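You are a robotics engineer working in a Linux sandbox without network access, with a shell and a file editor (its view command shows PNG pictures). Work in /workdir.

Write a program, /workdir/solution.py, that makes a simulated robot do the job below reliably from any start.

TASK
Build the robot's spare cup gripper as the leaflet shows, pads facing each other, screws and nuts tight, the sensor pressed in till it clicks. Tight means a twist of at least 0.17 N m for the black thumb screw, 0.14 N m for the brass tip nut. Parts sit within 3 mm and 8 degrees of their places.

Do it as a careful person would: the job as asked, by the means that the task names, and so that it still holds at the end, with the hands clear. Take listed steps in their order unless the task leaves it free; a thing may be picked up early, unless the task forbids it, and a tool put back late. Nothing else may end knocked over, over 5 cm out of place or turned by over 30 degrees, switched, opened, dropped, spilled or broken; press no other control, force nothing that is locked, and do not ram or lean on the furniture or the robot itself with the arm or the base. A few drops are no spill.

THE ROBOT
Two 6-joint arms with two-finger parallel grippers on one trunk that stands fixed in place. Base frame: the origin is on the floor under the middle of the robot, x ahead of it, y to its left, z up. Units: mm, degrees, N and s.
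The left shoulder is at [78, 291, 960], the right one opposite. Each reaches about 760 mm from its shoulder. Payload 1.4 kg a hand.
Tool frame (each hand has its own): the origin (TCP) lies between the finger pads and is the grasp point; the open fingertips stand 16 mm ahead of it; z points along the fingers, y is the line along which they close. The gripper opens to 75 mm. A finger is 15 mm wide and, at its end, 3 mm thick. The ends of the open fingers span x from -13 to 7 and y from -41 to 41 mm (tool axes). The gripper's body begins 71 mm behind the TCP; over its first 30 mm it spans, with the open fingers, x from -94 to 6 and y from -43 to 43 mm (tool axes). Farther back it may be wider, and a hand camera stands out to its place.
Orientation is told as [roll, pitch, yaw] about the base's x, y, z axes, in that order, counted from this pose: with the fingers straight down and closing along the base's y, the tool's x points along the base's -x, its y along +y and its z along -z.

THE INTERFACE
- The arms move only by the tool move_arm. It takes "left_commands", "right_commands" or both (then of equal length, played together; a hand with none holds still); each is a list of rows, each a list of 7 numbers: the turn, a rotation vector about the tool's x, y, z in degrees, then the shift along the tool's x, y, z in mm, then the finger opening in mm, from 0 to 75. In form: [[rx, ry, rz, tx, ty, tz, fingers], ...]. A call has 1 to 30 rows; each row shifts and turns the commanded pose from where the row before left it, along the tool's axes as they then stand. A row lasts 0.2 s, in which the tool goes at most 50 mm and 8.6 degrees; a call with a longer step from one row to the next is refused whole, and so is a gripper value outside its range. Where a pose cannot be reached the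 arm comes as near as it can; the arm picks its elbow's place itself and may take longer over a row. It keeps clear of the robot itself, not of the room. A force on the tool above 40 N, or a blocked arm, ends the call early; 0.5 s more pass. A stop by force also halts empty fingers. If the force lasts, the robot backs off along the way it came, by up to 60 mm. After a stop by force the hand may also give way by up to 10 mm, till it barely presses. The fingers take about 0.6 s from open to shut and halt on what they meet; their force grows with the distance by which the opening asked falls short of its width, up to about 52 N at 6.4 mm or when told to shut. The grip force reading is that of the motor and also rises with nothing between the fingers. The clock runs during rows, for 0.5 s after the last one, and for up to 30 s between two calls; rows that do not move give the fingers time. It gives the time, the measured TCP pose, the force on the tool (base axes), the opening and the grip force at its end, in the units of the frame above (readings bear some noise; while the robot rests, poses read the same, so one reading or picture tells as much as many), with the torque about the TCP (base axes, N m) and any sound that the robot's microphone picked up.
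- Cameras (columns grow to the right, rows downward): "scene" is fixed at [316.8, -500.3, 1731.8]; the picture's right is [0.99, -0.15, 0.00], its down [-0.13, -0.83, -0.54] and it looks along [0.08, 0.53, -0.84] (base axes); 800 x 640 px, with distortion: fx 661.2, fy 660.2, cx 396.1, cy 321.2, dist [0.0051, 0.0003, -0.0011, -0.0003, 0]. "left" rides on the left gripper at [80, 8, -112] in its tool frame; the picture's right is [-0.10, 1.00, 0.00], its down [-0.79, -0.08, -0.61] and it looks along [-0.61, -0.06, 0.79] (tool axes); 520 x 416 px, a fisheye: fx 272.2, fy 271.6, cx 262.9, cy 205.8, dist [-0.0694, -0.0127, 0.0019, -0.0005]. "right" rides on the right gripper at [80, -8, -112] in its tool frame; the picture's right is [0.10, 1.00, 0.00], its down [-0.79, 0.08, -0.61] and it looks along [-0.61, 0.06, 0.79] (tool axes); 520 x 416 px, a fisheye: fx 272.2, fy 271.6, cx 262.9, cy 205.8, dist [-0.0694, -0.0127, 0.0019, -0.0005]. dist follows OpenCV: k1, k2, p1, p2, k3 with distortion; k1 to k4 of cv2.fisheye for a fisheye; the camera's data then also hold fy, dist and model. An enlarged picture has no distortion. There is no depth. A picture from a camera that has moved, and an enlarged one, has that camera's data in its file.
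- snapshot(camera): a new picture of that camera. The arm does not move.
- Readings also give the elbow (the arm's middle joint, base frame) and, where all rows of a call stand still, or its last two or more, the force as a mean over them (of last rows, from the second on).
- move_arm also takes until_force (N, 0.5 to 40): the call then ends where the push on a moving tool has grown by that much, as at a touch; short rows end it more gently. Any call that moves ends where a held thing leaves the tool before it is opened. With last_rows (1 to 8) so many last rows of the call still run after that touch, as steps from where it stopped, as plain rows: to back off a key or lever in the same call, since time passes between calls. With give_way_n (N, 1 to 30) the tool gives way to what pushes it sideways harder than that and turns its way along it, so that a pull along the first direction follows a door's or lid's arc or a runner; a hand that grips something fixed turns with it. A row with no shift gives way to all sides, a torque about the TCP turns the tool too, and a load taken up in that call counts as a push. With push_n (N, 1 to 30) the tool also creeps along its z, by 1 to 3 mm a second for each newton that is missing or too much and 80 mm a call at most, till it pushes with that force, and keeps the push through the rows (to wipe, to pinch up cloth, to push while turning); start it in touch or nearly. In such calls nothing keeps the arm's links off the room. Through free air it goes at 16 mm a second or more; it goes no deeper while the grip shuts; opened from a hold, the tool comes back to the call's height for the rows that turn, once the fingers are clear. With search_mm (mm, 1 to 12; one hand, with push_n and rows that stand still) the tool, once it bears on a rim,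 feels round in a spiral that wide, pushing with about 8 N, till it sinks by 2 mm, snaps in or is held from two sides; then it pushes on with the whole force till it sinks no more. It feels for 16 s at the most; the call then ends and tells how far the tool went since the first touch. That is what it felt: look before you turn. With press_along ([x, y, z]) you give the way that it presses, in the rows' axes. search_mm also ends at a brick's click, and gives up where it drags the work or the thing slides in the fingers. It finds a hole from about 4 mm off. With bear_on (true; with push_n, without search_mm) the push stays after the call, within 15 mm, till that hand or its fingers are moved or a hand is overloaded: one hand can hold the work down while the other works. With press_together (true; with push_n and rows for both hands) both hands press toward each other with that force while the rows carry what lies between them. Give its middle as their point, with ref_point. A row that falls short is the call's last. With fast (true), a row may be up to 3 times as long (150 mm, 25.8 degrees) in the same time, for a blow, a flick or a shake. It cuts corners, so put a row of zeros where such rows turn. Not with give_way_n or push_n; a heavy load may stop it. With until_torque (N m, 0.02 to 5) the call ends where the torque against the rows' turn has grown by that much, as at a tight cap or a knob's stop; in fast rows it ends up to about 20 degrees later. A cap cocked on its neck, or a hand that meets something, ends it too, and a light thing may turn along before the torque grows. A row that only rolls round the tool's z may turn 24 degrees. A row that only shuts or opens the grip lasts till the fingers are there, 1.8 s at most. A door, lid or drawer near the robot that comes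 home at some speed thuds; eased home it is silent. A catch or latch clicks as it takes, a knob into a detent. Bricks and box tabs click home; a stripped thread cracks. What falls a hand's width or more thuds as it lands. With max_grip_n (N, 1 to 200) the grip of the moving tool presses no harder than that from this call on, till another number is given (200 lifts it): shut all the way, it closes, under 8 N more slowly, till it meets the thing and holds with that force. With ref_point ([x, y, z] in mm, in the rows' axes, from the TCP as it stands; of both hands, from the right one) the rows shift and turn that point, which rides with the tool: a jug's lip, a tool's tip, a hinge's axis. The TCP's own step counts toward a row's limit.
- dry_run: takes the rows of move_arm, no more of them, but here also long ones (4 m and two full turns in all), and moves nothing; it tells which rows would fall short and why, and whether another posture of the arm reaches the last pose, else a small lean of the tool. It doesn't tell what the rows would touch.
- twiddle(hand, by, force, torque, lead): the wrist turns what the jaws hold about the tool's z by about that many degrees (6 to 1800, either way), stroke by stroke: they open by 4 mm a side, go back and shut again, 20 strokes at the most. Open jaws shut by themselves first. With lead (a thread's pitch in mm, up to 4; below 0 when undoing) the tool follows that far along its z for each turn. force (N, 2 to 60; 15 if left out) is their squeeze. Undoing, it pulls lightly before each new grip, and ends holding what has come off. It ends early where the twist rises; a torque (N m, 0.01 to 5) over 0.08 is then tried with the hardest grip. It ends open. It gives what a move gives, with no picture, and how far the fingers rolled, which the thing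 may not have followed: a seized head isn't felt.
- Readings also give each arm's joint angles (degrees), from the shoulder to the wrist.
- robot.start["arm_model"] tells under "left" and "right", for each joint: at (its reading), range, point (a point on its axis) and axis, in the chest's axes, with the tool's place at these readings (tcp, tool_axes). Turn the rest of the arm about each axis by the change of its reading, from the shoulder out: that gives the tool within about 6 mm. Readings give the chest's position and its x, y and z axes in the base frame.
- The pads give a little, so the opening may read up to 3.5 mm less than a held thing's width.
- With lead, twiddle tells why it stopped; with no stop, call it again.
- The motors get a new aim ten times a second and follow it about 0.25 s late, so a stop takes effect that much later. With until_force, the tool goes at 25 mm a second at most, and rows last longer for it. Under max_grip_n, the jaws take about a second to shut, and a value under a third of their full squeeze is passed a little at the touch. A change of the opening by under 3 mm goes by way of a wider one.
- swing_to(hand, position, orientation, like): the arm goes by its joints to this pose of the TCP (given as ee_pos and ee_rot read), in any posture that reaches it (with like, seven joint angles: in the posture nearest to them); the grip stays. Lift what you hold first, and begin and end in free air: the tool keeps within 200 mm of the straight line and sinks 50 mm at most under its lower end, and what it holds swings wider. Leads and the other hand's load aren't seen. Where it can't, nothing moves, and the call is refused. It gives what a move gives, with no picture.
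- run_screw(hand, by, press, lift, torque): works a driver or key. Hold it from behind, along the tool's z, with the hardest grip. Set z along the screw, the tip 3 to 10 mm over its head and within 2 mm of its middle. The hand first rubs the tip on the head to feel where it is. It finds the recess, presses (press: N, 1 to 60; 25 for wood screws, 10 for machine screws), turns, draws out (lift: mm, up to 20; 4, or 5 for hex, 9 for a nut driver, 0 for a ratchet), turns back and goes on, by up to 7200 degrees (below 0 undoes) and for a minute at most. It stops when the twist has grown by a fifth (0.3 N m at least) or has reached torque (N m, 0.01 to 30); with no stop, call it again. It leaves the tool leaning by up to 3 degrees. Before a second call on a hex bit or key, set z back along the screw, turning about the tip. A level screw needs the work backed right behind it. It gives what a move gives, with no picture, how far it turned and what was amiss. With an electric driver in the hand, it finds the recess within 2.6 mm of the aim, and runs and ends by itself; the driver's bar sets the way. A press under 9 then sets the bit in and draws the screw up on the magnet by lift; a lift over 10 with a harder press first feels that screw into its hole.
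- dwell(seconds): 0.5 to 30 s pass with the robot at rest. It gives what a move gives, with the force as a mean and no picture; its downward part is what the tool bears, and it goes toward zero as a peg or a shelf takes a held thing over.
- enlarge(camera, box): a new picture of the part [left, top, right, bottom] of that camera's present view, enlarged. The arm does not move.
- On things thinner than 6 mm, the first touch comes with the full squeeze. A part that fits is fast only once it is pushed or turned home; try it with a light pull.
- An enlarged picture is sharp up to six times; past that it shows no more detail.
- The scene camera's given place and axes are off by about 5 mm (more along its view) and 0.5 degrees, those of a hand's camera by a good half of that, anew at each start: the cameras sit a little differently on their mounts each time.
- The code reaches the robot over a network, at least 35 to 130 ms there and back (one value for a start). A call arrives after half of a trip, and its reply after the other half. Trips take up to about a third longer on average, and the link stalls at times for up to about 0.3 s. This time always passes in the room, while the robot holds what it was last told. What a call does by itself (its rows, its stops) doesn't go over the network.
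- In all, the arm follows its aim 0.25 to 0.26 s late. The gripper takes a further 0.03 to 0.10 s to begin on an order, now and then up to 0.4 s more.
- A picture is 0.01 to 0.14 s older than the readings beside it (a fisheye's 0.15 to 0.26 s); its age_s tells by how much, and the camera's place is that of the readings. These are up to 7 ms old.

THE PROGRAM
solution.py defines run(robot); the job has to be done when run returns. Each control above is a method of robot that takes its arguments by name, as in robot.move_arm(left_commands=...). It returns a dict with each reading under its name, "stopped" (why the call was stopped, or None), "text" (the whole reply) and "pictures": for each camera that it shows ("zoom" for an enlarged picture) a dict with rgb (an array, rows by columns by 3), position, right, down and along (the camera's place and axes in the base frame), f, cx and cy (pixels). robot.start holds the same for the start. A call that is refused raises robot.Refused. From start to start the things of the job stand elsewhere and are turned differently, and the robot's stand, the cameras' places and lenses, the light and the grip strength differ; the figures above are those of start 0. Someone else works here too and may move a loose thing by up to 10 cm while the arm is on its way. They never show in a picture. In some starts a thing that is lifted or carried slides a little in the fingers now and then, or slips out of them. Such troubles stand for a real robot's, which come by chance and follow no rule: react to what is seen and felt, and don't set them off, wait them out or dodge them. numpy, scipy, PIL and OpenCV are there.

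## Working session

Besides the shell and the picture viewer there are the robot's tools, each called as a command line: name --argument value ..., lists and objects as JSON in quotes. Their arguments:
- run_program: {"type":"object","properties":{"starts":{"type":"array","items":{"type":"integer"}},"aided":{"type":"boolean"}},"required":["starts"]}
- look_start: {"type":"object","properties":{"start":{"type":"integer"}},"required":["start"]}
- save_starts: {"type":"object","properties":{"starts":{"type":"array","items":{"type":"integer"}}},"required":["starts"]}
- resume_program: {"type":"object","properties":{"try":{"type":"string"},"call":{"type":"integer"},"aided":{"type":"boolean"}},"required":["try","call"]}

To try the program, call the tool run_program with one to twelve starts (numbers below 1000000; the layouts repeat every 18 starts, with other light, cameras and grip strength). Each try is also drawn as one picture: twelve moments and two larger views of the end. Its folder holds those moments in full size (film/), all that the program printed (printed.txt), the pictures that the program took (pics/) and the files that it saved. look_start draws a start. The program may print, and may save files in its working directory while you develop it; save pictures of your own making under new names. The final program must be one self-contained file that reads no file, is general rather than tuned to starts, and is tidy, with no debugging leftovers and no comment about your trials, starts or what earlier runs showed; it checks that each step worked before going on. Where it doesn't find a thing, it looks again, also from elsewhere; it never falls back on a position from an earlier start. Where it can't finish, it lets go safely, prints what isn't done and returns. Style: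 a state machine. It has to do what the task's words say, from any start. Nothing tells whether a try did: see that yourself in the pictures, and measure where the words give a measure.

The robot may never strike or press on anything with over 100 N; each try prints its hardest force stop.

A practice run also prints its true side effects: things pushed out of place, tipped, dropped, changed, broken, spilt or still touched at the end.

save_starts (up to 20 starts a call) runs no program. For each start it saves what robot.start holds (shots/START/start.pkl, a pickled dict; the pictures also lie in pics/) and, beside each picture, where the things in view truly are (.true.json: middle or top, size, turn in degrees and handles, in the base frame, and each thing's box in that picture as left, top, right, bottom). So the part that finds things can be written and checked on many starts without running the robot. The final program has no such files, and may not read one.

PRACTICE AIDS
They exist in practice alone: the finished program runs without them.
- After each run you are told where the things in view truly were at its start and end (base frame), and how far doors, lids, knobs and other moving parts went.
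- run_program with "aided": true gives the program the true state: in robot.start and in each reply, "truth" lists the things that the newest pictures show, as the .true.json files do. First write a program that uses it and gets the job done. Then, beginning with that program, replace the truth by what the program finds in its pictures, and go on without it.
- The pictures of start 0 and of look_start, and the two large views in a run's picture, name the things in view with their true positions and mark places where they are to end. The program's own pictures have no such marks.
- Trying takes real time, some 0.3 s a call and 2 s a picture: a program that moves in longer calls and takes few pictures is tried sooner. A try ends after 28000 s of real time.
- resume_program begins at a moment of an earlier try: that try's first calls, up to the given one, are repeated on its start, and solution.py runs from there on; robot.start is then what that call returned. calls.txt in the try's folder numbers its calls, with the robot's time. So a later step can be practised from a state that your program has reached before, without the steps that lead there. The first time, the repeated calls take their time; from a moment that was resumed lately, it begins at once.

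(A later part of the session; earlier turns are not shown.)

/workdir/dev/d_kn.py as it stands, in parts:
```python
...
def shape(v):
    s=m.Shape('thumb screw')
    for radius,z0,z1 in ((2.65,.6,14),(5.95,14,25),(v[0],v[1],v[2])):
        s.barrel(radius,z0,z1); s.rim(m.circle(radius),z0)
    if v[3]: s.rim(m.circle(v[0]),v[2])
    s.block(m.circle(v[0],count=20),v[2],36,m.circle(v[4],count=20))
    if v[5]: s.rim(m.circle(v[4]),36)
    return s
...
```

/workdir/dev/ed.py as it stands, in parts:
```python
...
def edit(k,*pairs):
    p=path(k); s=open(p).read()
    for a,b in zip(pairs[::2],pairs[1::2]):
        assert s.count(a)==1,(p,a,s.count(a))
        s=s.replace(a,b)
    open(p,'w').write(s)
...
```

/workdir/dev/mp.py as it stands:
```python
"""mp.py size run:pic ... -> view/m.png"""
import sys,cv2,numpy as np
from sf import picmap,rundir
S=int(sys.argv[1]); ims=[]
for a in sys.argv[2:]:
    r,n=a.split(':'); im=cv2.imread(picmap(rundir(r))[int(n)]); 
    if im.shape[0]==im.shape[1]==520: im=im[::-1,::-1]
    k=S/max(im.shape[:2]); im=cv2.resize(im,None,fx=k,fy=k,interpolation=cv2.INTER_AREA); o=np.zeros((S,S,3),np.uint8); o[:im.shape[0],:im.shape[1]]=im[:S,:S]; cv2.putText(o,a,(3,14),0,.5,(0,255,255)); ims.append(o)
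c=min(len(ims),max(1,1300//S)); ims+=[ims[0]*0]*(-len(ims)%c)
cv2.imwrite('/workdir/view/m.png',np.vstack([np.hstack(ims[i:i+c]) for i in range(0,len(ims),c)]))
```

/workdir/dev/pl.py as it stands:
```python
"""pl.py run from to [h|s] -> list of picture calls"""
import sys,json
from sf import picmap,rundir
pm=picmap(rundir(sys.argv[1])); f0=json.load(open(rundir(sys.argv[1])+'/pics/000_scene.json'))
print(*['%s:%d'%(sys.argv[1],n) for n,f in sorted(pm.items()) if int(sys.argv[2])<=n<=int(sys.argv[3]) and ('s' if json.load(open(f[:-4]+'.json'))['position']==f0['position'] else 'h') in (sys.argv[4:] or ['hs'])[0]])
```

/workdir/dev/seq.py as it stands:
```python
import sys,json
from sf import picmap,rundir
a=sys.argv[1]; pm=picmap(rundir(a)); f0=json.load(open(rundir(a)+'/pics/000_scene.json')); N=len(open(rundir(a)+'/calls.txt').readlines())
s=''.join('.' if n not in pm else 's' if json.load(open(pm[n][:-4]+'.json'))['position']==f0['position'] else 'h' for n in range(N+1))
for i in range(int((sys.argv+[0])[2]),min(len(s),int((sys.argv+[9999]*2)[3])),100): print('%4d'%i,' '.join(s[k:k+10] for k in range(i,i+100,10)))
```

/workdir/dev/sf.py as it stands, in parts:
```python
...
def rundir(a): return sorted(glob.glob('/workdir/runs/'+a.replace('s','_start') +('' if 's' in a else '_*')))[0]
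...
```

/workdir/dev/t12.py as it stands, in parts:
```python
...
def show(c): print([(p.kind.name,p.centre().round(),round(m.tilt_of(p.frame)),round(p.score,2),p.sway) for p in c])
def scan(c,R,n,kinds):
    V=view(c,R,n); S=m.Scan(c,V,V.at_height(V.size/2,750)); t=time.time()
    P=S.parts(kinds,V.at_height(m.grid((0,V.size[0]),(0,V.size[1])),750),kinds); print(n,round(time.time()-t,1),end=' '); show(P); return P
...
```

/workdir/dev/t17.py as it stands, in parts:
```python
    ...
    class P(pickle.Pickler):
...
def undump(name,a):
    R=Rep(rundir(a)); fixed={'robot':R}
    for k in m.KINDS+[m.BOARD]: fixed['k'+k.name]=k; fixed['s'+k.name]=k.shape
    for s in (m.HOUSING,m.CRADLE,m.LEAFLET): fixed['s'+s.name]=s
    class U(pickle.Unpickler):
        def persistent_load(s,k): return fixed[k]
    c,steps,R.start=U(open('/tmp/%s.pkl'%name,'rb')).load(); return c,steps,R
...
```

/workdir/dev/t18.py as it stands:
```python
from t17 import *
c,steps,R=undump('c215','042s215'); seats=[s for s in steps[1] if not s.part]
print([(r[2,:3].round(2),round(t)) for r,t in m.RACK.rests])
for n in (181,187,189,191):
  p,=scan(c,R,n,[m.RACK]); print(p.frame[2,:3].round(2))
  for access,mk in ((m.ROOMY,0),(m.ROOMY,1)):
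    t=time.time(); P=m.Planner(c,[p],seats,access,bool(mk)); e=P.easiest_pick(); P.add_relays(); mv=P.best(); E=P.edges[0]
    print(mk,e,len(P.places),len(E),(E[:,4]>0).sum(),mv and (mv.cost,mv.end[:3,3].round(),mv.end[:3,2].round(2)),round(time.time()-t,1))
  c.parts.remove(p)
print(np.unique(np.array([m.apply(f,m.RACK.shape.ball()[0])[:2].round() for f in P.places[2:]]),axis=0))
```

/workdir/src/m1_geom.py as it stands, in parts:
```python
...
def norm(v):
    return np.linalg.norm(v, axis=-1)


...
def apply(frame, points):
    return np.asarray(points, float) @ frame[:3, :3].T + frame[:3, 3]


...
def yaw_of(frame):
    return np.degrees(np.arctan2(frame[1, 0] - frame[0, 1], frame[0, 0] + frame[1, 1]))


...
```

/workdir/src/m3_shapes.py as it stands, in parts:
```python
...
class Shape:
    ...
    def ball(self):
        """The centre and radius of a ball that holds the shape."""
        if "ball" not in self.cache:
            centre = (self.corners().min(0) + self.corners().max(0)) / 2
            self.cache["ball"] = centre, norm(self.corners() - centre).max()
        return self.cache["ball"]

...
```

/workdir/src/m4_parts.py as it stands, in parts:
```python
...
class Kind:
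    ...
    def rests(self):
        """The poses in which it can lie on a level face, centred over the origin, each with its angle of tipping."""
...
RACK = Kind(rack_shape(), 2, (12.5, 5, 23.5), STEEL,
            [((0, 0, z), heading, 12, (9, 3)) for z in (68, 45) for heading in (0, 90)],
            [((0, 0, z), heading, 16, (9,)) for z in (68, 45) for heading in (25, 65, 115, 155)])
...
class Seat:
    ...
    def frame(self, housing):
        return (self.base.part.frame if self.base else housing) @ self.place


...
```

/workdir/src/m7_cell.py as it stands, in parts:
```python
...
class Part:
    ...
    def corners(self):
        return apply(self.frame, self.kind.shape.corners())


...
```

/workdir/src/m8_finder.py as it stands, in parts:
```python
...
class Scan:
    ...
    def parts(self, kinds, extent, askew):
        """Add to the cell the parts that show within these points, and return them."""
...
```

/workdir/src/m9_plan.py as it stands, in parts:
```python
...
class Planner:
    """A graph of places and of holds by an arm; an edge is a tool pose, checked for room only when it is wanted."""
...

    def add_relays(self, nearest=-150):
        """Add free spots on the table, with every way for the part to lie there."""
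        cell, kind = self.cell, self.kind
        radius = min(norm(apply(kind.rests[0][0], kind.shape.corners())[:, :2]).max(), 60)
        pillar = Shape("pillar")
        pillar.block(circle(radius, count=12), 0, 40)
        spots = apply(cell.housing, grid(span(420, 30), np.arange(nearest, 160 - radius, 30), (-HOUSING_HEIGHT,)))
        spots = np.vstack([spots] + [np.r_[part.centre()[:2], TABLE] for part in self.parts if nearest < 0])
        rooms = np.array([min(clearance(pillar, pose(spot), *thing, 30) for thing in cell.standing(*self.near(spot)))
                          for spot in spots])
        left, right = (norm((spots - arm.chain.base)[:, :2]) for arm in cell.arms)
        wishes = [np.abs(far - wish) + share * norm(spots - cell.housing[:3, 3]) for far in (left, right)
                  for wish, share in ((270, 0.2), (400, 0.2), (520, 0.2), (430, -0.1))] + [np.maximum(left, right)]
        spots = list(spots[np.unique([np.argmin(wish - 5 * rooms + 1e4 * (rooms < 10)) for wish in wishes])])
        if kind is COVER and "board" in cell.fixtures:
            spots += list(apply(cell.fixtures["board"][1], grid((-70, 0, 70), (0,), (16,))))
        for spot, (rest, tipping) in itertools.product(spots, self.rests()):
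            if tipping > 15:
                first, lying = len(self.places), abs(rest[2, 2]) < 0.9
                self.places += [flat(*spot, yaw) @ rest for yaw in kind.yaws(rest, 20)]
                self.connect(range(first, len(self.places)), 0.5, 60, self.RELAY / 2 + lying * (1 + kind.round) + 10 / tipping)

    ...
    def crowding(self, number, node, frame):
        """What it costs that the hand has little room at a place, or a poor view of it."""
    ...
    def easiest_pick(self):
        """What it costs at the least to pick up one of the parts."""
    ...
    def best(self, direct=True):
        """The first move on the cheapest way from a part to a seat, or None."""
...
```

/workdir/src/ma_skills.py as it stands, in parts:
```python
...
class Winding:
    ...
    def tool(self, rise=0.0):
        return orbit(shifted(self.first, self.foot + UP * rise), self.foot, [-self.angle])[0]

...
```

```bash
cd /workdir; cat src/m5_vision.py; cat dev/ed.py dev/off.py; grep -n "DOWEL" src/m4_parts.py
```

```text
from m3_shapes import *


# ----------------------------------------------------------------------------
# Pictures, and fitting shapes to their edges
# ----------------------------------------------------------------------------

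class View:
    """An enlarged picture, its camera's pose, and what of the robot stands before it, told in the camera's frame."""

    def __init__(self, picture, camera, screens=()):
        self.rgb = np.asarray(picture["rgb"])
        self.f = picture["f"]
        self.centre = np.array([picture["cx"], picture["cy"]]) - 0.5
        self.size = np.array(self.rgb.shape[1::-1])
        self.camera, self.screens = camera, screens
        self.tone = cv2.GaussianBlur(self.rgb.astype(np.float32), (0, 0), 0.7)
        self.cache = {}

    def project(self, points):
        local = apply(inv(self.camera), points)
        return local[..., :2] / np.maximum(local[..., 2:], 1.0) * self.f + self.centre

    def rays(self, pixels):
        slopes = (np.asarray(pixels, float) - self.centre) / self.f
        return np.concatenate([slopes, np.ones_like(slopes[..., :1])], -1) @ self.camera[:3, :3].T

    def at_height(self, pixels, z):
        rays = self.rays(pixels)
        return self.camera[:3, 3] + rays * (z - self.camera[2, 3]) / np.minimum(rays[..., 2:], -1e-3)

    def inside(self, pixels, border=3):
        return ((pixels > border) & (pixels < self.size - 1 - border)).all(-1)

    def shows(self, points, blockers=()):
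        seen, eye = self.inside(self.project(points)), self.camera[:3, 3]
        for shape, frame, grow in [(s, self.camera @ place, g) for s, place, g in self.screens] + list(blockers):
            seen[seen] = ~hidden(points[seen], eye, shape, frame, grow)
        return seen

    def mm_per_pixel(self, point):
        return max(apply(inv(self.camera), point)[2], 30.0) / self.f


def sample(image, pixels):
    spots = np.ascontiguousarray(pixels, np.float32).reshape(len(pixels), -1, 2)
    values = cv2.remap(image, spots, None, cv2.INTER_LINEAR, borderMode=cv2.BORDER_REPLICATE)
    return values.reshape(pixels.shape[:-1] + image.shape[2:])


class Outline:
    """The edge points of a rigid group of shapes that one view shows."""

    def __init__(self, view, group, frame, blockers=(), spacing=7.0):
        self.view = view
        eye = view.camera[:3, 3]
        placed = [(shape, frame @ place, 0.6) for shape, place in group]
        points, directions = [], []
        for index, (shape, place) in enumerate(group):
            world = frame @ place
            mm = view.mm_per_pixel(apply(world, shape.ball()[0]))
            local, along = shape.edge_points(apply(inv(world), eye), spacing * mm)
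            spots = apply(world, local)
            seen = view.shows(spots, placed[:index] + placed[index + 1:] + list(blockers))
            points.append(apply(place, local[seen]))
            directions.append(along[seen] @ place[:3, :3].T)
        self.points, self.directions = np.vstack(points), np.vstack(directions)

    def pixels(self, frame):
        return self.view.project(apply(frame, self.points))

    def scan(self, frame, reach):
        """Measure the edge strength along each point's normal, up to reach pixels either way."""
        self.origins = self.pixels(frame)
        tangents = unit(self.view.project(apply(frame, self.points + 0.1 * self.directions)) - self.origins)
        self.normals = tangents[:, ::-1] * [1, -1]
        self.reach = int(np.ceil(reach))
        offsets = np.arange(-self.reach - 1, self.reach + 2, dtype=np.float32)
        line = self.origins[:, None] + offsets[:, None] * self.normals[:, None]
        before, middle, after = (sample(self.view.tone, line + side * tangents[:, None]) for side in (-1.5, 0, 1.5))
        profile = (before + middle + after) / 3
        self.strength = norm(profile[:, 2:] - profile[:, :-2]) / 2 * self.view.inside(line[:, 1:-1], 1)
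        along = norm(after - before)[:, 1:-1] / 3
        faint = 0.03 * (profile[:, 1:-1].mean(2) + 40)
        self.quality = self.strength ** 2 / (self.strength ** 2 + 6 * along ** 2 + faint ** 2)

    def peaks(self, count=4):
        """The offsets and qualities of the best few edges on each normal."""
        left, here, right = self.strength[:, :-2], self.strength[:, 1:-1], self.strength[:, 2:]
        nearby = cv2.dilate(self.strength.astype(np.float32), np.ones((1, 9), np.uint8))[:, 1:-1]
        quality = self.quality[:, 1:-1] * ((here > left) & (here >= right)) * np.minimum(1, 1.5 * here / (nearby + 1e-6))
        fraction = np.clip(0.5 * (right - left) / np.maximum(2 * here - left - right, 1e-6), -0.5, 0.5)
        best = np.argsort(-quality, axis=1)[:, :count]
        return best + 1 - self.reach + np.take_along_axis(fraction, best, 1), np.take_along_axis(quality, best, 1)

    def moved(self, frame):
        return ((self.pixels(frame) - self.origins) * self.normals).sum(1)

    def jacobian(self, frame):
        """How many pixels each point moves along its normal for a step of the frame."""
        to_camera = inv(self.view.camera) @ frame
        local = apply(to_camera, self.points)
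        depth = local[:, 2:]
        pull = np.c_[self.normals, -(self.normals * local[:, :2]).sum(1, keepdims=True) / depth] * self.view.f / depth
        pull = pull @ to_camera[:3, :3]
        return np.c_[pull, np.radians(np.cross(self.points, pull))]


class Fit:
    def __init__(self, frame, score=0.0, count=0, information=None):
        self.frame, self.score, self.count = frame, score, count
        self.information = np.zeros((6, 6)) if information is None else information

    def evidence(self):
        """How strongly the edges speak for this pose, beyond what chance would give."""
        return (self.score - 0.3) * np.sqrt(self.count)


def fit(views, group, frame, slack, blockers=(), reaches=(10, 4), anchor=None, spacing=7.0):
    """Refine the pose of a group of shapes. slack tells how far each of its six steps may stray from anchor."""
    anchor = frame if anchor is None else anchor
    stiffness = np.diag(1 / np.square(slack)) if np.ndim(slack) == 1 else slack
    for reach in reaches:
        outlines = [Outline(view, group, frame, blockers, spacing) for view in views]
        outlines = [outline for outline in outlines if len(outline.points) > 3]
        if sum(len(outline.points) for outline in outlines) < 10:
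            return Fit(frame)
        for outline in outlines:
            outline.scan(frame, reach + 2)
        offsets, quality = (np.vstack(part) for part in zip(*(outline.peaks() for outline in outlines)))
        jacobian = np.vstack([outline.jacobian(frame) for outline in outlines])
        for width in np.geomspace(max(reach / 2, 1.0), max(reach / 8, 0.7), 7):
            misses = offsets - np.concatenate([outline.moved(frame) for outline in outlines])[:, None]
            votes = quality * np.exp(-0.5 * (misses / width) ** 2)
            support = votes.sum(1)
            weights = support / (support + 0.3) / (2 * width) ** 2
            miss = (votes * misses).sum(1) / (support + 1e-9)
            information = jacobian.T @ (jacobian * weights[:, None])
            pull = jacobian.T @ (weights * miss) - stiffness @ step_of(inv(anchor) @ frame)
            frame = frame @ step(np.linalg.solve(information + stiffness, pull))
    leeway = max(1.2, 0.35 / views[0].mm_per_pixel(frame[:3, 3]))
    score = (quality * np.exp(-0.5 * (misses / leeway) ** 2)).max(1).mean()
    return Fit(frame, float(score), len(miss), information)


def sweep(views, group, frame, steps, blockers=(), blur=2.0, spacing=9.0):
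    """How well the edges match after each of many small steps of the frame."""
    total, count = np.zeros(len(steps)), 0
    for view in views:
        outline = Outline(view, group, frame, blockers, spacing)
        if len(outline.points) < 4:
            continue
        pixels = outline.pixels(frame)
        tangents = view.project(apply(frame, outline.points + 0.1 * outline.directions)) - pixels
        bins = np.round(np.arctan2(tangents[:, 1], tangents[:, 0]) / np.pi * 8).astype(int) % 8
        flow = np.stack([(outline.pixels(frame @ step(0.1 * axis)) - pixels) * 10 for axis in np.eye(6)])
        maps, scale = edge_maps(view, blur)
        spots = ((pixels + np.tensordot(steps, flow, 1) + 0.5) / scale + 1).astype(np.int32)
        columns = np.clip(spots[..., 0], 0, maps.shape[2] - 1)
        rows = np.clip(spots[..., 1], 0, maps.shape[1] - 1)
        total += maps[bins, rows, columns].sum(1)
        count += len(pixels)
    return total / max(count, 12)


def edge_maps(view, blur):
    """For eight directions, how clearly an edge of that direction passes within blur pixels."""
    if "edges" not in view.cache:
        dx, dy = (cv2.Sobel(np.log(view.tone + 40), cv2.CV_32F, *order, scale=0.125) for order in ((1, 0), (0, 1)))
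        xx, xy, yy = (cv2.GaussianBlur(cv2.transform(a * b, np.ones((1, 3))), (0, 0), 0.8)
                      for a, b in ((dx, dx), (dx, dy), (dy, dy)))
        view.cache["edges"] = []
        for angle in np.arange(8) * np.pi / 8:
            sine, cosine = float(np.sin(angle)), float(np.cos(angle))
            across = sine * sine * xx - 2 * sine * cosine * xy + cosine * cosine * yy
            view.cache["edges"].append(across / (across + 5 * (xx + yy - across) + 0.04 ** 2))
    blur = int(round(blur))
    scale = max(1, blur // 2)
    if blur not in view.cache:
        kernel = np.ones((blur // 2 * 2 + 1,) * 2, np.uint8)
        maps = [cv2.resize(cv2.dilate(edges, kernel), None, fx=1 / scale, fy=1 / scale, interpolation=cv2.INTER_AREA)
                for edges in view.cache["edges"]]
        view.cache[blur] = np.stack([np.pad(cv2.GaussianBlur(m, (0, 0), 0.4 * blur / scale), 1) for m in maps])
    return view.cache[blur], scale


def search(views, group, frames, reach, slack, blockers=(), level=True, keep=2):
    """Fit a group that lies within reach of one of the frames: on their level, or else across the first view."""
    mm = views[0].mm_per_pixel(frames[0][:3, 3])
    blur = int(np.clip(reach / mm / 18, 2, 6)) * 2
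    offsets = span(reach, 0.8 * blur * mm)
    shifts = grid(offsets, offsets, (0,)) @ (np.eye(3) if level else views[0].camera[:3, :3].T)
    guesses = []
    for frame in frames:
        steps = np.c_[shifts @ frame[:3, :3], 0 * shifts]
        scores = sweep(views[:1], group, frame, steps, blockers, blur)
        for _ in range(keep):
            best = scores.argmax()
            guesses.append((scores[best], shifted(frame, shifts[best])))
            scores[norm(shifts - shifts[best]) < 2.5 * blur * mm] = -1
    guesses.sort(key=lambda guess: -guess[0])
    fits = [fit(views, group, frame, slack, blockers, (2.2 * blur, 1.1 * blur, 3)) for _, frame in guesses[:keep]]
    return max(fits, key=lambda found: found.score)


def search_along(views, group, frame, steps, slack, blockers=()):
    """Fit a group that lies near the frame, after one of these steps."""
    scores, fits = sweep(views, group, frame, steps, blockers), []
    floor = 0.9 * scores.max()
    while len(fits) < 2 and scores.max() >= floor:
        best = steps[scores.argmax()]
        fits.append(fit(views, group, frame @ step(best), slack, blockers, (6, 3), frame))
        scores[norm(steps - best) < 1.2] = -1
    return max(fits, key=lambda found: found.score)


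def search_in_depth(views, group, frame, doubt, stiffness, blockers=()):
    """Fit a group whose distance from the first view's camera is in doubt by about so much; its size tells."""
    sight = unit(apply(frame, group[0][0].ball()[0]) - views[0].camera[:3, 3])
    along = np.r_[sight @ frame[:3, :3], 0, 0, 0]
    stiffness = stiffness + 100 * np.outer(along, along)

    def fit_at(depth):
        return fit(views, group, shifted(frame, sight * depth), stiffness, blockers, (8, 4, 3), spacing=5.0)

    depths = span(2.5 * doubt, 1.7)
    odds = np.exp([60 * fit_at(depth).score - 0.5 * (depth / doubt) ** 2 for depth in depths])
    return fit_at(odds @ depths / odds.sum())


def slack_about(frame, pivot, slack):
    """The stiffness of a frame that may stray by slack along and about the axes of pivot."""
    carried = carry_step(inv(pivot) @ frame)
    return carried.T @ np.diag(1 / np.square(slack)) @ carried


def plan_view(view, frame, xs, ys):
    """The picture laid onto the xy plane of a frame: rows follow xs, columns ys."""
    points = apply(frame, np.stack(np.meshgrid(xs, ys, [0.0], indexing="ij"), -1)[:, :, 0])
    pixels = view.project(points)
    return sample(view.tone, pixels), view.inside(pixels)
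import glob
def path(k): return glob.glob('/workdir/src/%s*.py'%k)[0]
def edit(k,*pairs):
    p=path(k); s=open(p).read()
    for a,b in zip(pairs[::2],pairs[1::2]):
        assert s.count(a)==1,(p,a,s.count(a))
        s=s.replace(a,b)
    open(p,'w').write(s)
def redef(k,name,text):
    """Replace the def called name (first match) by text."""
    import re
    p=path(k); L=open(p).read().split('\n')
    i=[n for n,l in enumerate(L) if re.match(r'\s*(def|class) %s\\b'.replace('\\\\','\\')%name,l)][0]; ind=len(L[i])-len(L[i].lstrip()); j=i+1
    while j<len(L) and (not L[j].strip() or len(L[j])-len(L[j].lstrip())>ind): j+=1
    while not L[j-1].strip(): j-=1
    if not text: j+=1
    L[i:j]=text.strip('\n').split('\n') if text else []
    open(p,'w').write('\n'.join(L))
"""Load a checkpoint offline; replay recorded pictures."""
from util import *
import glob,json,harness
from sf import picmap,rundir,fits
M=harness.mods(); m=M[0]
class Rep:
    class Refused(Exception): pass
    def __init__(s,run): s.pm=picmap(run); s.n=0
    def pic(s,n):
        f=s.pm[n]; j=json.load(open(f[:-4]+'.json')); j['rgb']=cv2.imread(f)[...,::-1].copy(); return j
    def enlarge(s,camera,box):
        s.n=min(k for k in s.pm if k>s.n); return dict(text='',stopped=None,pictures=dict(zoom=s.pic(s.n)))
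def load(a,n):
    run=rundir(a); R=Rep(run); fixed={'robot':R}
    for k in m.KINDS+[m.BOARD]: fixed['k'+k.name]=k; fixed['s'+k.name]=k.shape
    for s in (m.HOUSING,m.CRADLE,m.LEAFLET): fixed['s'+s.name]=s
    class U(pickle.Unpickler):
        def persistent_load(s,k): return fixed[k]
    fs=sorted(glob.glob(run+'/ck_*.pkl'),key=lambda f:int(f.split('ck_')[1].split('_')[0]))
    f=[f for f in fs if int(f.split('ck_')[1].split('_')[0])<=n][-1]
    job,nm,R.n=U(open(f,'rb')).load(); harness.upgrade(job,m); return job,nm,R
SH={k.name:k.shape for k in m.KINDS+[m.BOARD]}; SH.update({s.name:s for s in (m.HOUSING,m.CRADLE,m.LEAFLET,m.platform_shape(),m.wrist_shape())})
def refit_data(a,n,name=None):
    """The recorded fits that use picture n: views, group, start frame, slack, blockers, result."""
    run=rundir(a); R=Rep(run); out=[]
    for r in fits(run):
        if any(v['n']==n for v in r['views']) and name in (None,r['name']): out.append(revive(r,R))
    return out
def revive(r,R):
    V=[]
    for v in r['views']:
        sc=[]
        for nm,p,g,b in v['screens']:
            if b is None: s=SH[nm]
            else: s=m.Shape(nm); s.blocks=b
            sc.append((s,p,g))
        V.append(m.View(R.pic(v['n']),v['camera'],sc)); V[-1].n=v['n']
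    return dict(r,views=V,group=[(SH[s],p) for s,p in r['group']],blockers=[(SH[s],p,g) for s,p,g in r['blockers']])
def over(v,group,frame,blockers=(),im=None,col=(0,255,0),sp=6,z=1):
    im=cv2.resize(v.rgb[...,::-1],None,fx=z,fy=z,interpolation=cv2.INTER_CUBIC) if im is None else im
    for p in m.Outline(v,group,frame,blockers,sp).pixels(frame): cv2.circle(im,tuple(int(((c+.5)*z-.5)*16) for c in p),14,col,-1,cv2.LINE_AA,4)
    return im
def up(im): return np.ascontiguousarray(im[::-1,::-1]) if im.shape[0]==im.shape[1] else im
267:DOWEL_HOLES = [flat(100, 30, 6), flat(50, 30, 6)]
280:DOWEL = Kind(dowel_shape(), 2, (0, 0, 13), STEEL, [((0, 0, 21), 0, 6, (6, 4, 2, 0.7, -0.3))], turns=0, flips=True)
293:KINDS = [PINION, RACK, DOWEL, COVER, SCREW, SENSOR, FINGER, PAD, PLATE, NUT]
327:            [Seat(DOWEL, end @ flat(-86, 17, -10), [10]) for end in ends],
```

```bash
cd /workdir/dev; export OMP_NUM_THREADS=1; python t18.py; python seq.py 042s214 | head -80; cat $(python -c "from off import *; print(rundir('042s214'))")/printed.txt
```

```text
[(array([0., 0., 1.]), 30), (array([ 1.  ,  0.01, -0.07]), 26), (array([-0.  , -0.98, -0.18]), 55), (array([-0.26,  0.96, -0.06]), 28)]
181 0.4 [('jaw rack', array([613., 332., 745.]), 93, np.float64(0.68), 0.4)]
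[-0.25  0.97 -0.05]
0 1.5343805206844914 290 12926 4 None 1.1
1 1.5343805206844914 290 15341 8 None 1.3
187 0.4 [('jaw rack', array([613., 332., 745.]), 93, np.float64(0.68), 0.4)]
[-0.25  0.97 -0.05]
0 1.534314836345062 290 12926 4 None 0.7
1 1.534314836345062 290 15340 8 None 1.2
189 0.3 [('jaw rack', array([613., 332., 745.]), 93, np.float64(0.69), 0.4)]
[-0.25  0.97 -0.05]
0 1.5349474357462662 290 12926 4 None 0.6
1 1.5349474357462662 290 15343 8 None 1.2
191 0.4 [('jaw rack', array([613., 332., 745.]), 93, np.float64(0.7), 0.4)]
[-0.25  0.97 -0.05]
0 1.5348927818466909 290 12926 4 None 0.8
1 1.5348927818466909 290 15344 8 None 1.2
[[ 445. -261.]
 [ 535.  549.]
 [ 565.  489.]
 [ 685. -261.]]
   0 ...ss..sss ssssssssss ssssssssss ssssssssss ss..ssss.. sssss...h. hh.h.hh.h. hh.h.hhh.. h.hh.h.hh. h.hh.h.hh.
 100 .hhhhhh..h ..h.....hs ....hs...h s.hs.hs..h s..h....h. .....hs... hs.....hs. ....hs.... hs.....hs. hs.hs..hs.
 200 ..h..h.... ........h. ssssssss.. h..h....h. ..sssss.h. ....h..... .h.......h ..h...h... ...h...... .h.h..h...
 300 ..hsh...hs h.hsh.hsh. hsh.hsh.hs h...hsh..h ..h......s ssssssssss sssss..sss ssssssssss sss..sssss ssssssssss
 400 ...h.h..h. .hh..hhh.h ..h.h.h..h .h.h..h.hh h.hh..h.h. ..h..h.... ..hs....hs ...hs.hs.. hs.sssssss ..h..h....
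 500 .....h..h. .....h..h. ......h.ss ssssssssss sss..sssss ssssssssss ..ssssssss ssssssss.. .hh..hh..h hhhh.hh..h
 600 .h..h.hh.. h.h.ssssss s..h...h.. .....h..h. .......h.. ..h....... ..h...h... ..  
Setback: the right arm was stopped on its way: stopped in row 10 (right hand): the held thing left the tool; the commanded pose is now the measured one
Setback: the right arm was stopped on its way: stopped in row 8 (right hand): the held thing left the tool; the commanded pose is now the measured one
Setback: no dowel is in sight
Setback: the jaws did not close on the dowel
Setback: the jaws did not close on the dowel
Setback: the jaws did not close on the dowel
Setback: the dowel is not where it was seen
Setback: no dowel is in sight
Setback: the jaws did not close on the dowel
Setback: the jaws did not close on the dowel
Setback: the jaws did not close on the dowel
Setback: the jaws did not close on the dowel
Not done: dowel not in place, cover not in place, thumb screw not in place, thumb screw not in place, sensor not in place, finger not in place, finger not in place, pad not in place, pad not in place, tip plate not in place, tip plate not in place, tip nut not in place, tip nut not in place
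```

```bash
cd /workdir/dev; export OMP_NUM_THREADS=1; cat > e1.py <<'EOF'
from ed import *
edit('m9','''    def add_relays(self, nearest=-150):
        """Add free spots on the table, with every way for the part to lie there."""
        cell, kind = self.cell, self.kind
        radius = min(norm(apply(kind.rests[0][0], kind.shape.corners())[:, :2]).max(), 60)
''','''    def add_relays(self, widest=60, nearest=-150):
        """Add spots on the table that are free up to so far round, with every way for the part to lie there."""
        cell, kind = self.cell, self.kind
        radius = min(norm(apply(kind.rests[0][0], kind.shape.corners())[:, :2]).max(), widest)
''')
EOF
python e1.py; cat > t18.py <<'EOF'
from t17 import *
c,steps,R=undump('c215','042s215'); seats=[s for s in steps[1] if not s.part]
show(c.parts); print(c.housing[:3,3], m.yaw_of(c.housing), {k:v[1][:3,3].round() for k,v in c.fixtures.items()})
for n in (181,):
  p,=scan(c,R,n,[m.RACK]); print(p.frame[2,:3].round(2))
  for access,mk in ((m.ROOMY,0),(m.ROOMY,1)):
    t=time.time(); P=m.Planner(c,[p],seats,access,bool(mk)); e=P.easiest_pick()
    for w in (60,35,15):
      k=len(P.places); P.add_relays(w); mv=P.best(); E=P.edges[0]
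      print(mk,w,e,len(P.places),len(E),(E[:,4]>0).sum(),mv and (mv.cost,mv.end[:3,3].round(),mv.end[:3,2].round(2)),round(time.time()-t,1))
      print(np.unique(np.array([m.apply(f,m.RACK.shape.ball()[0])[:2].round() for f in P.places[k:]]),axis=0).tolist())
  c.parts.remove(p)
EOF
python t18.py; python mp.py 800 $(python pl.py 042s215 0 4 s | cut -d' ' -f1)
```

```text
[('dowel', array([481.,  22., 759.]), 0, 0.6, 0.4), ('dowel', array([478., -28., 759.]), 0, 0.6, 0.4), ('cover', array([430., 420., 755.]), 0, np.float64(0.89), 0.4), ('finger', array([419.,  96., 768.]), 0, np.float64(0.81), 0.4), ('pad', array([ 531., -254.,  762.]), 0, np.float64(0.81), 0.4), ('pad', array([ 584., -256.,  763.]), 1, np.float64(0.84), 0.4), ('finger', array([391., 196., 768.]), 0, np.float64(0.87), 0.4), ('tip nut', array([ 644., -171.,  747.]), 0, np.float64(0.56), 0.4), ('tip nut', array([626.,  28., 747.]), 0, np.float64(0.58), 0.4), ('sensor', array([ 395., -199.,  749.]), 0, np.float64(0.8), 0.4), ('thumb screw', array([ 647., -102.,  758.]), 0, np.float64(0.66), 0.4), ('jaw rack', array([540., 181., 847.]), 0, np.float64(0.69), 0.4), ('tip plate', array([554., 393., 744.]), 0, np.float64(0.81), 0.4), ('tip plate', array([363., 313., 744.]), 0, np.float64(0.79), 0.4), ('thumb screw', array([629., 245., 758.]), 0, np.float64(0.69), 0.4), ('pinion', array([535., 159., 805.]), 0, np.float64(0.76), 0.4)]
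[535.19 158.91 810.  ] 89.96441608306475 {'platform': array([0., 0., 0.]), 'housing': array([535., 159., 810.]), 'leaflet': array([759.,  59., 741.]), 'board': array([505., -80., 740.]), 'cradle': array([430., 420., 752.])}
181 0.4 [('jaw rack', array([613., 332., 745.]), 93, np.float64(0.68), 0.4)]
[-0.25  0.97 -0.05]
0 60 1.5343805206844914 290 12926 4 None 1.1
[[445.0, -261.0], [535.0, 549.0], [565.0, 489.0], [685.0, -261.0]]
0 35 1.5343805206844914 722 31933 4 None 2.2
[[445.0, -261.0], [505.0, 339.0], [535.0, 489.0], [613.0, 332.0], [685.0, -261.0], [685.0, -21.0]]
0 15 1.5343805206844914 1298 84449 7 None 3.7
[[415.0, -261.0], [415.0, 9.0], [415.0, 39.0], [415.0, 249.0], [415.0, 579.0], [445.0, -261.0], [505.0, 339.0], [565.0, 459.0]]
1 60 1.5343805206844914 290 15341 8 None 1.4
[[445.0, -261.0], [535.0, 549.0], [565.0, 489.0], [685.0, -261.0]]
1 35 1.5343805206844914 722 37545 8 None 2.6
[[445.0, -261.0], [505.0, 339.0], [535.0, 489.0], [613.0, 332.0], [685.0, -261.0], [685.0, -21.0]]
1 15 1.5343805206844914 1298 98160 8 None 4.1
[[415.0, -261.0], [415.0, 9.0], [415.0, 39.0], [415.0, 249.0], [415.0, 579.0], [445.0, -261.0], [505.0, 339.0], [565.0, 459.0]]
```

View /workdir/view/m.png

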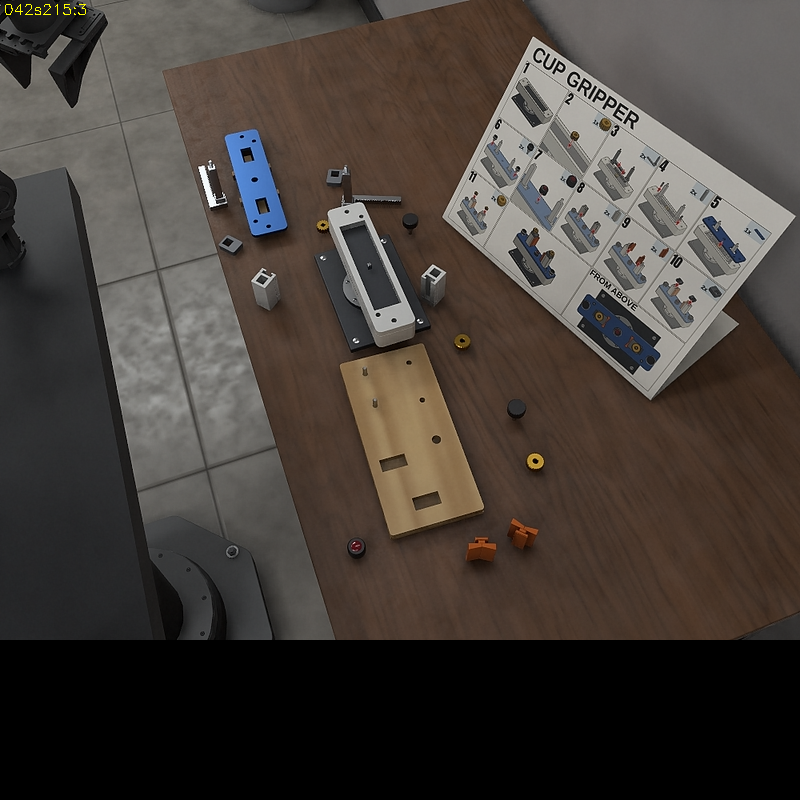

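```bash
cd /workdir/dev; export OMP_NUM_THREADS=1; grep -n "^RACK" -A4 ../src/m4_parts.py; grep -n "class Kind" -A75 ../src/m4_parts.py; cat > t18b.py <<'EOF'
from t17 import *
c,steps,R=undump('c215','042s215'); seats=[s for s in steps[1] if not s.part]
p,=scan(c,R,181,[m.RACK]); print(p.frame.round(2))
P=m.Planner(c,[p],seats,m.ROOMY,False); P.add_relays(60); P.add_relays(30)
E=np.vstack(P.edges)
def d(node): 
    h=P.holds[node//2]; return (node%2,h.tool[:3,3].round().tolist(),h.tool[:3,2].round(2).tolist(),h.tool[:3,1].round(1).tolist(),h.rough,h.fits)
for pl in (0,1):
  print('place',pl); S=E[E[:,0]==pl]; S=S[np.argsort(S[:,3])]; print(len(S))
  for e in S[:25]:
    n=int(e[1]); print(d(n),round(e[3],1),round(P.crowding(pl,n,P.places[pl]@m.RACK.alike[int(e[2])]),1),((E[:,1]==n)&(E[:,0]>1)).sum())
EOF
python t18b.py
```

```text
277:RACK = Kind(rack_shape(), 2, (12.5, 5, 23.5), STEEL,
278-            [((0, 0, z), heading, 12, (9, 3)) for z in (68, 45) for heading in (0, 90)],
279-            [((0, 0, z), heading, 16, (9,)) for z in (68, 45) for heading in (25, 65, 115, 155)])
280-DOWEL = Kind(dowel_shape(), 2, (0, 0, 13), STEEL, [((0, 0, 21), 0, 6, (6, 4, 2, 0.7, -0.3))], turns=0, flips=True)
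281-COVER = Kind(cover_shape(), 1, (0, 0, 3), BLUE, [((x, 0, 3.5), 0, 56, (6, 3, 1.5, -0.2)) for x in (0, 12, 24)], turns=2)
202:class Kind:
203-    """One sort of part.
204-
205-    colour: its hue against the table's, how far that may stray, and its darkest and lightest tone.
206-    turns: how many turns about its axis look alike (0: it is round). flips: it looks alike upside down.
207-    grips: for each, the point that the pads close on, their heading, the width, and how far behind
208-    the fingertips that point may lie. rough_grips will only do for fetching it: it may turn in them.
209-    """
210-
211-    def __init__(self, shape, count, weight_centre, colour, grips, rough_grips=(), turns=1, flips=False):
212-        self.name, self.shape, self.count, self.colour = shape.name, shape, count, colour
213-        self.grips, self.rough_grips = grips, list(rough_grips)
214-        self.weight_centre = np.array(weight_centre, float)
215-        self.height = shape.corners()[:, 2].max()
216-        self.round = turns == 0
217-        self.turns = turns
218-        self.alike = [flat(yaw=yaw) for yaw in np.arange(0, 360, 360 / (turns or 72))]
219-        if flips:
220-            self.alike += [turned @ flat(z=self.height) @ spin(x=180) for turned in self.alike]
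221-        self.alike = np.array(self.alike)
222-
223-    @functools.cached_property
224-    def rests(self):
225-        """The poses in which it can lie on a level face, centred over the origin, each with its angle of tipping."""
226-        corners, rests = self.shape.corners(), []
227-        for down in np.vstack([-UP, UP, np.unique(ConvexHull(corners).equations[:, :3].round(3), axis=0)]):
228-            down = unit((norm(down[:2]), 0, down[2]) if self.round or self.turns > 2 else down)
229-            axis = np.cross(down, -UP)
230-            frame = spin(*unit(axis if norm(axis) > 1e-6 else (0, 1, 0)) * np.degrees(np.arccos(-down[2])))
231-            points, weight = apply(frame, corners), apply(frame, self.weight_centre)
232-            floor = points[:, 2].min()
233-            foot = cv2.convexHull(points[points[:, 2] < floor + 0.9, :2].astype(np.float32))
234-            tipping = np.degrees(np.arctan2(cv2.pointPolygonTest(foot, tuple(weight[:2]), True), weight[2] - floor))
235-            new = all((self.alike[:, :3, :3] @ rest[2, :3] @ down).min() > -0.99 for rest, _ in rests)
236-            if not rests or new and tipping > (4 if self.round else 10):
237-                rests.append((self.grounded(frame), tipping))
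238-        return rests
239-
240-    @functools.cached_property
241-    def leanings(self):
242-        """Poses at all tilts, for a part that has fallen against something."""
243-        leanings = []
244-        for tilt, yaw in grid(np.arange(0, 181, 15), np.arange(0, 360, 5)):
245-            frame = spin(y=tilt) @ flat(yaw=yaw)
246-            if all((self.alike[:, :3, :3] @ other[2, :3] @ frame[2, :3]).max() < (0.97 if self.round else 0.95) for other in leanings):
247-                leanings.append(self.grounded(frame))
248-        return leanings
249-
250-    def grounded(self, frame):
251-        """This pose, shifted till the part is centred over the origin and touches its level."""
252-        return shifted(frame, -np.r_[apply(frame, self.shape.ball()[0])[:2], apply(frame, self.shape.corners())[:, 2].min()])
253-
254-    def yaws(self, rest, pitch):
255-        """The turns of a resting part about the vertical that differ from one another."""
256-        if abs(rest[2, 2]) < 0.99:
257-            return np.arange(0, 360, pitch)
258-        return np.arange(0, 360 / self.turns if self.turns else 1, pitch)
259-
260-    def nearest(self, frame, other):
261-        """Of the poses that look like frame, the one that is turned least from the other."""
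262-        choices = frame @ self.alike
263-        best = choices[np.argmax(np.einsum("nij,ij->n", choices[:, :3, :3], other[:3, :3]))]
264-        return best @ flat(yaw=yaw_of(inv(best) @ other)) if self.round else best
265-
266-
267-DOWEL_HOLES = [flat(100, 30, 6), flat(50, 30, 6)]
268-BOARD_HOLES = ([circle(3.5, *spot) for spot in ((100, 30), (50, 30), (100, -32), (40, -32))] + [circle(5.5, -20, -32)]
269-               + [rect(x - 8.2, x + 8.2, y - 16.5, y + 16.5) for x, y in ((-35, 30), (-95, 5))])
270-BRASS, ORANGE, BLUE, WOOD = (92, 25, -9, 9), (55, 25, -9, 9), (222, 20, -9, 9), (105, 35, 0.3, 9)
271-STEEL, WHITE, GREY, BLACK = (217, 45, -9, 9), (217, 45, -0.1, 9), (217, 45, -0.8, 1), (265, 95, -9, 0.35)
272-
273-HOUSING, CRADLE, LEAFLET = housing_shape(), cradle_shape(), leaflet_shape()
274-BOARD = Kind(board_shape(), 1, (0, 0, 8), WOOD, [])
275-PINION = Kind(pinion_shape(), 1, (0, 0, 4.5), BRASS,
276-              [((0, 0, 5.5), heading, 20, (3.5, 2, 0.5)) for heading in (0, 22.5, 45, 67.5)], turns=4, flips=True)
277-RACK = Kind(rack_shape(), 2, (12.5, 5, 23.5), STEEL,
181 0.4 [('jaw rack', array([613., 332., 745.]), 93, np.float64(0.68), 0.4)]
[[ -0.08   0.03   1.   569.23]
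 [  0.96   0.26   0.07 292.93]
 [ -0.25   0.97  -0.05 751.65]
 [  0.     0.     0.     1.  ]]
place 0
2
(0, [0.0, 10.0, 37.0], [-0.0, -0.87, 0.5], [1.0, -0.0, 0.0], False, True) 1.5 0.0 0
(0, [0.0, 12.0, 39.0], [-0.0, -0.94, 0.34], [1.0, -0.0, 0.0], False, True) 3.7 0.0 41
place 1
136
(0, [0.0, 2.0, 75.0], [-0.0, -0.5, -0.87], [1.0, -0.0, 0.0], False, True) 0.8 0.4 39
(0, [0.0, 1.0, 75.0], [-0.0, -0.42, -0.91], [1.0, -0.0, 0.0], False, True) 0.8 0.4 38
(0, [0.0, 1.0, 52.0], [-0.0, -0.42, -0.91], [1.0, -0.0, 0.0], False, True) 1.0 0.4 40
(0, [0.0, 2.0, 52.0], [-0.0, -0.5, -0.87], [1.0, -0.0, 0.0], False, True) 1.1 0.4 40
(0, [0.0, 2.0, 75.0], [-0.0, -0.57, -0.82], [1.0, -0.0, 0.0], False, True) 1.3 0.4 40
(0, [3.0, 0.0, 75.0], [-0.64, 0.0, -0.77], [0.0, 1.0, 0.0], False, True) 1.4 inf 14
(0, [2.0, 0.0, 75.0], [-0.5, 0.0, -0.87], [0.0, 1.0, 0.0], False, True) 1.4 inf 16
(0, [0.0, 5.0, 80.0], [-0.0, -0.5, -0.87], [1.0, -0.0, 0.0], False, True) 1.5 0.4 39
(0, [2.0, 0.0, 52.0], [-0.5, 0.0, -0.87], [0.0, 1.0, 0.0], False, True) 1.6 inf 18
(0, [0.0, 4.0, 81.0], [-0.0, -0.42, -0.91], [1.0, -0.0, 0.0], False, True) 1.6 0.4 38
(0, [0.0, 2.0, 52.0], [-0.0, -0.57, -0.82], [1.0, -0.0, 0.0], False, True) 1.6 0.4 41
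(0, [3.0, 0.0, 52.0], [-0.64, 0.0, -0.77], [0.0, 1.0, 0.0], False, True) 1.6 inf 14
(0, [0.0, 1.0, 52.0], [-0.0, -0.34, -0.94], [1.0, -0.0, 0.0], False, True) 1.6 0.4 38
(0, [4.0, 0.0, 74.0], [-0.77, 0.0, -0.64], [0.0, 1.0, 0.0], False, True) 1.6 inf 11
(0, [0.0, 4.0, 58.0], [-0.0, -0.42, -0.91], [1.0, -0.0, 0.0], False, True) 1.7 0.4 39
(0, [0.0, 1.0, 75.0], [-0.0, -0.34, -0.94], [1.0, -0.0, 0.0], False, True) 1.8 0.4 36
(0, [0.0, 5.0, 57.0], [-0.0, -0.5, -0.87], [1.0, -0.0, 0.0], False, True) 1.9 0.4 39
(0, [0.0, 3.0, 75.0], [-0.0, -0.64, -0.77], [1.0, -0.0, 0.0], False, True) 1.9 0.4 40
(0, [4.0, 0.0, 51.0], [-0.77, 0.0, -0.64], [0.0, 1.0, 0.0], False, True) 1.9 inf 12
(0, [1.0, 0.0, 52.0], [-0.34, 0.0, -0.94], [0.0, 1.0, 0.0], False, True) 2.0 inf 20
(0, [0.0, 6.0, 80.0], [-0.0, -0.57, -0.82], [1.0, -0.0, 0.0], False, True) 2.0 0.4 40
(0, [1.0, 0.0, 75.0], [-0.34, 0.0, -0.94], [0.0, 1.0, 0.0], False, True) 2.0 0.5 20
(0, [5.0, 0.0, 73.0], [-0.87, 0.0, -0.5], [0.0, 1.0, 0.0], False, True) 2.1 inf 9
(0, [6.0, 0.0, 80.0], [-0.64, 0.0, -0.77], [0.0, 1.0, 0.0], False, True) 2.1 inf 13
(0, [5.0, 0.0, 80.0], [-0.5, 0.0, -0.87], [0.0, 1.0, 0.0], False, True) 2.2 2.7 15
```

```bash
cd /workdir/dev; export OMP_NUM_THREADS=1; cat t15.py; grep -n "def rack_shape" -A22 ../src/m4_parts.py; grep -n "def jaws_shape" -A22 ../src/*.py; cat >> t18b.py <<'EOF'
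print('----')
n=int(E[E[:,0]==0][np.argsort(E[E[:,0]==0][:,3])][1,1])
for e in E[(E[:,1]==n)&(E[:,0]>1)][:12]:
    k=int(e[0]); S=E[E[:,0]==k]
    print(k,P.places[k][:3,3].round(),P.places[k][:3,2].round(1),round(e[3],1),round(P.crowding(k,n,P.places[k]),1),[(d(int(s[1]))[2],((E[:,1]==s[1])&np.array([P.places[int(q)][2,2]>0.9 for q in E[:,0]])).sum()) for s in S][:12])
EOF
python t18b.py | sed -n '/----/,$p'
```

```text
from t12 import *
for s in sys.argv[1:]:
    c,R=rebuild('041s'+s); m.survey(c,c.scene_view,c.area(-560,560),[m.BOARD,m.COVER]); f=c.fixtures['board'][1]; print(s,f[:3,3].round(1),round(m.yaw_of(f),1),round(m.tilt_of(f)),end=' '); show(c.loose(m.COVER))
43:def rack_shape():
44-    shape = Shape("jaw rack")
45-    shape.box(rect(-11, 82, 9.9, 18.9), 0.3, 9.7)
46-    shape.box(rect(-10.9, 10.5, -9.3, 9.9), 0.3, 9.7)
47-    for side, z0, z1, z2 in ((16, 9.7, 16.8, 18.2), (11.9, 18.2, 79.5, 81)):
48-        shape.box(square(side), z0, z1)
49-        shape.block(square(side), z1, z2, square(side - 2))
50-        shape.rim(square(side - 2), z2)
51-    shape.barrel(2.6, 81, 91)
52-    shape.cone(2.6, 91, 1.7, 93)
53-    return shape
54-
55-
56-def dowel_shape():
57-    shape = Shape("dowel")
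58-    shape.barrel(3, 2, 24)
59-    shape.cone(3, 24, 2, 26)
60-    shape.cone(3, 2, 2, 0)
61-    return shape
62-
63-
64-def cover_shape():
65-    shape, outer = Shape("cover"), rect(-114, 114, -28, 28, 8)
../src/m4_parts.py:148:def jaws_shape(opening):
../src/m4_parts.py-149-    """The robot's own fingers, in the tool's frame."""
../src/m4_parts.py-150-    jaw, tip = Shape("jaw"), [(5.7, 0, 15.8), (5.7, 2.85, 15.8), (-5.35, 2.85, 16), (-5.35, 0, 16)]
../src/m4_parts.py-151-    waist = [(6, 0, 3.1), (6, 7.75, -12.35), (-24.4, 7.75, -12.35), (-16.9, 0, 3.1)]
../src/m4_parts.py-152-    root = [(6, 3.2, -50), (6, 23.4, -50), (-52, 23.4, -50), (-57.5, 2.95, -42)]
../src/m4_parts.py-153-    jaw.line(root[3], waist[3], tip[3], tip[0], tip[1], waist[1], root[1])
../src/m4_parts.py-154-    jaw.hull(tip + waist)
../src/m4_parts.py-155-    jaw.hull(waist + root)
../src/m4_parts.py-156-    jaw.hull(root + list(grid((6, -80), (3, 25), (-54,))))
../src/m4_parts.py-157-    jaw.hull(grid((6, -94), (2, 25), (-54, -72)))
../src/m4_parts.py-158-    shape = Shape("jaws")
../src/m4_parts.py-159-    shape.add(jaw, flat(y=opening / 2))
../src/m4_parts.py-160-    shape.add(jaw, np.diag([1.0, -1, 1, 1]) @ flat(y=opening / 2))
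../src/m4_parts.py-161-    shape.hull(grid((6, -94), (-45, 45), (-68, -100)))
../src/m4_parts.py-162-    return shape
../src/m4_parts.py-163-
../src/m4_parts.py-164-
../src/m4_parts.py-165-@functools.lru_cache(None)
../src/m4_parts.py-166-def wrist_shape():
../src/m4_parts.py-167-    """What rides behind the fingers: the motors, and the camera on its stalk."""
../src/m4_parts.py-168-    shape = Shape("wrist")
../src/m4_parts.py-169-    shape.block(circle(31, -44, count=8), -140, -100)
../src/m4_parts.py-170-    shape.block(circle(48, -44, count=8), -205, -135)
----
204 [522. 449. 752.] [ 1.   0.1 -0.1] 6.0 0.0 [([-0.0, -0.94, 0.34], np.int64(0))]
205 [539. 437. 752.] [ 0.9  0.4 -0.1] 4.8 0.0 [([-0.0, -0.94, 0.34], np.int64(0))]
206 [558. 431. 752.] [ 0.7  0.7 -0.1] 4.5 0.0 [([-0.0, -0.94, 0.34], np.int64(0))]
207 [578. 432. 752.] [ 0.4  0.9 -0.1] 4.4 0.0 [([-0.0, -0.94, 0.34], np.int64(0))]
208 [597. 440. 752.] [ 0.1  1.  -0.1] 4.5 0.0 [([-0.0, -0.98, 0.17], np.int64(0)), ([-0.0, -0.98, 0.17], np.int64(0)), ([-0.0, -0.94, 0.34], np.int64(0)), ([-0.0, -0.94, 0.34], np.int64(0)), ([-0.0, -0.98, 0.17], np.int64(0))]
209 [612. 453. 752.] [-0.3  1.  -0.1] 5.0 0.0 [([-0.0, -0.98, -0.17], np.int64(0)), ([-0.0, -1.0, -0.0], np.int64(0)), ([-0.0, -0.98, 0.17], np.int64(0)), ([-0.0, -0.98, 0.17], np.int64(0)), ([-0.0, -1.0, -0.0], np.int64(0)), ([-0.0, -0.94, -0.34], np.int64(0)), ([-0.0, -0.98, -0.17], np.int64(0)), ([-0.0, -1.0, -0.0], np.int64(0)), ([-0.0, -0.98, 0.17], np.int64(0)), ([-0.0, -0.94, 0.34], np.int64(0)), ([-0.0, -0.94, 0.34], np.int64(0)), ([-0.0, -0.98, 0.17], np.int64(0))]
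210 [621. 471. 752.] [-0.6  0.8 -0.1] 6.6 0.0 [([-0.0, -0.98, -0.17], np.int64(0)), ([-0.0, -1.0, -0.0], np.int64(0)), ([-0.0, -0.98, 0.17], np.int64(0)), ([-0.0, -1.0, -0.0], np.int64(0)), ([-0.0, -0.94, -0.34], np.int64(0)), ([-0.0, -0.98, -0.17], np.int64(0)), ([-0.0, -1.0, -0.0], np.int64(0)), ([-0.0, -0.94, 0.34], np.int64(0)), ([-0.0, -0.98, 0.17], np.int64(0)), ([-0.0, -1.0, -0.0], np.int64(0)), ([-0.0, -0.98, -0.17], np.int64(0)), ([-0.0, -0.94, -0.34], np.int64(1))]
276 [492. 509. 752.] [ 1.   0.1 -0.1] 6.4 0.0 [([-0.0, -0.94, 0.34], np.int64(0))]
277 [509. 497. 752.] [ 0.9  0.4 -0.1] 4.8 0.0 [([-0.0, -0.94, 0.34], np.int64(0))]
278 [528. 491. 752.] [ 0.7  0.7 -0.1] 4.4 0.0 [([-0.0, -0.94, 0.34], np.int64(0))]
279 [548. 492. 752.] [ 0.4  0.9 -0.1] 4.3 0.0 [([-0.0, -0.94, 0.34], np.int64(0))]
280 [567. 500. 752.] [ 0.1  1.  -0.1] 4.4 0.0 [([-0.0, -0.94, 0.34], np.int64(0)), ([-0.0, -0.98, 0.17], np.int64(0))]
```

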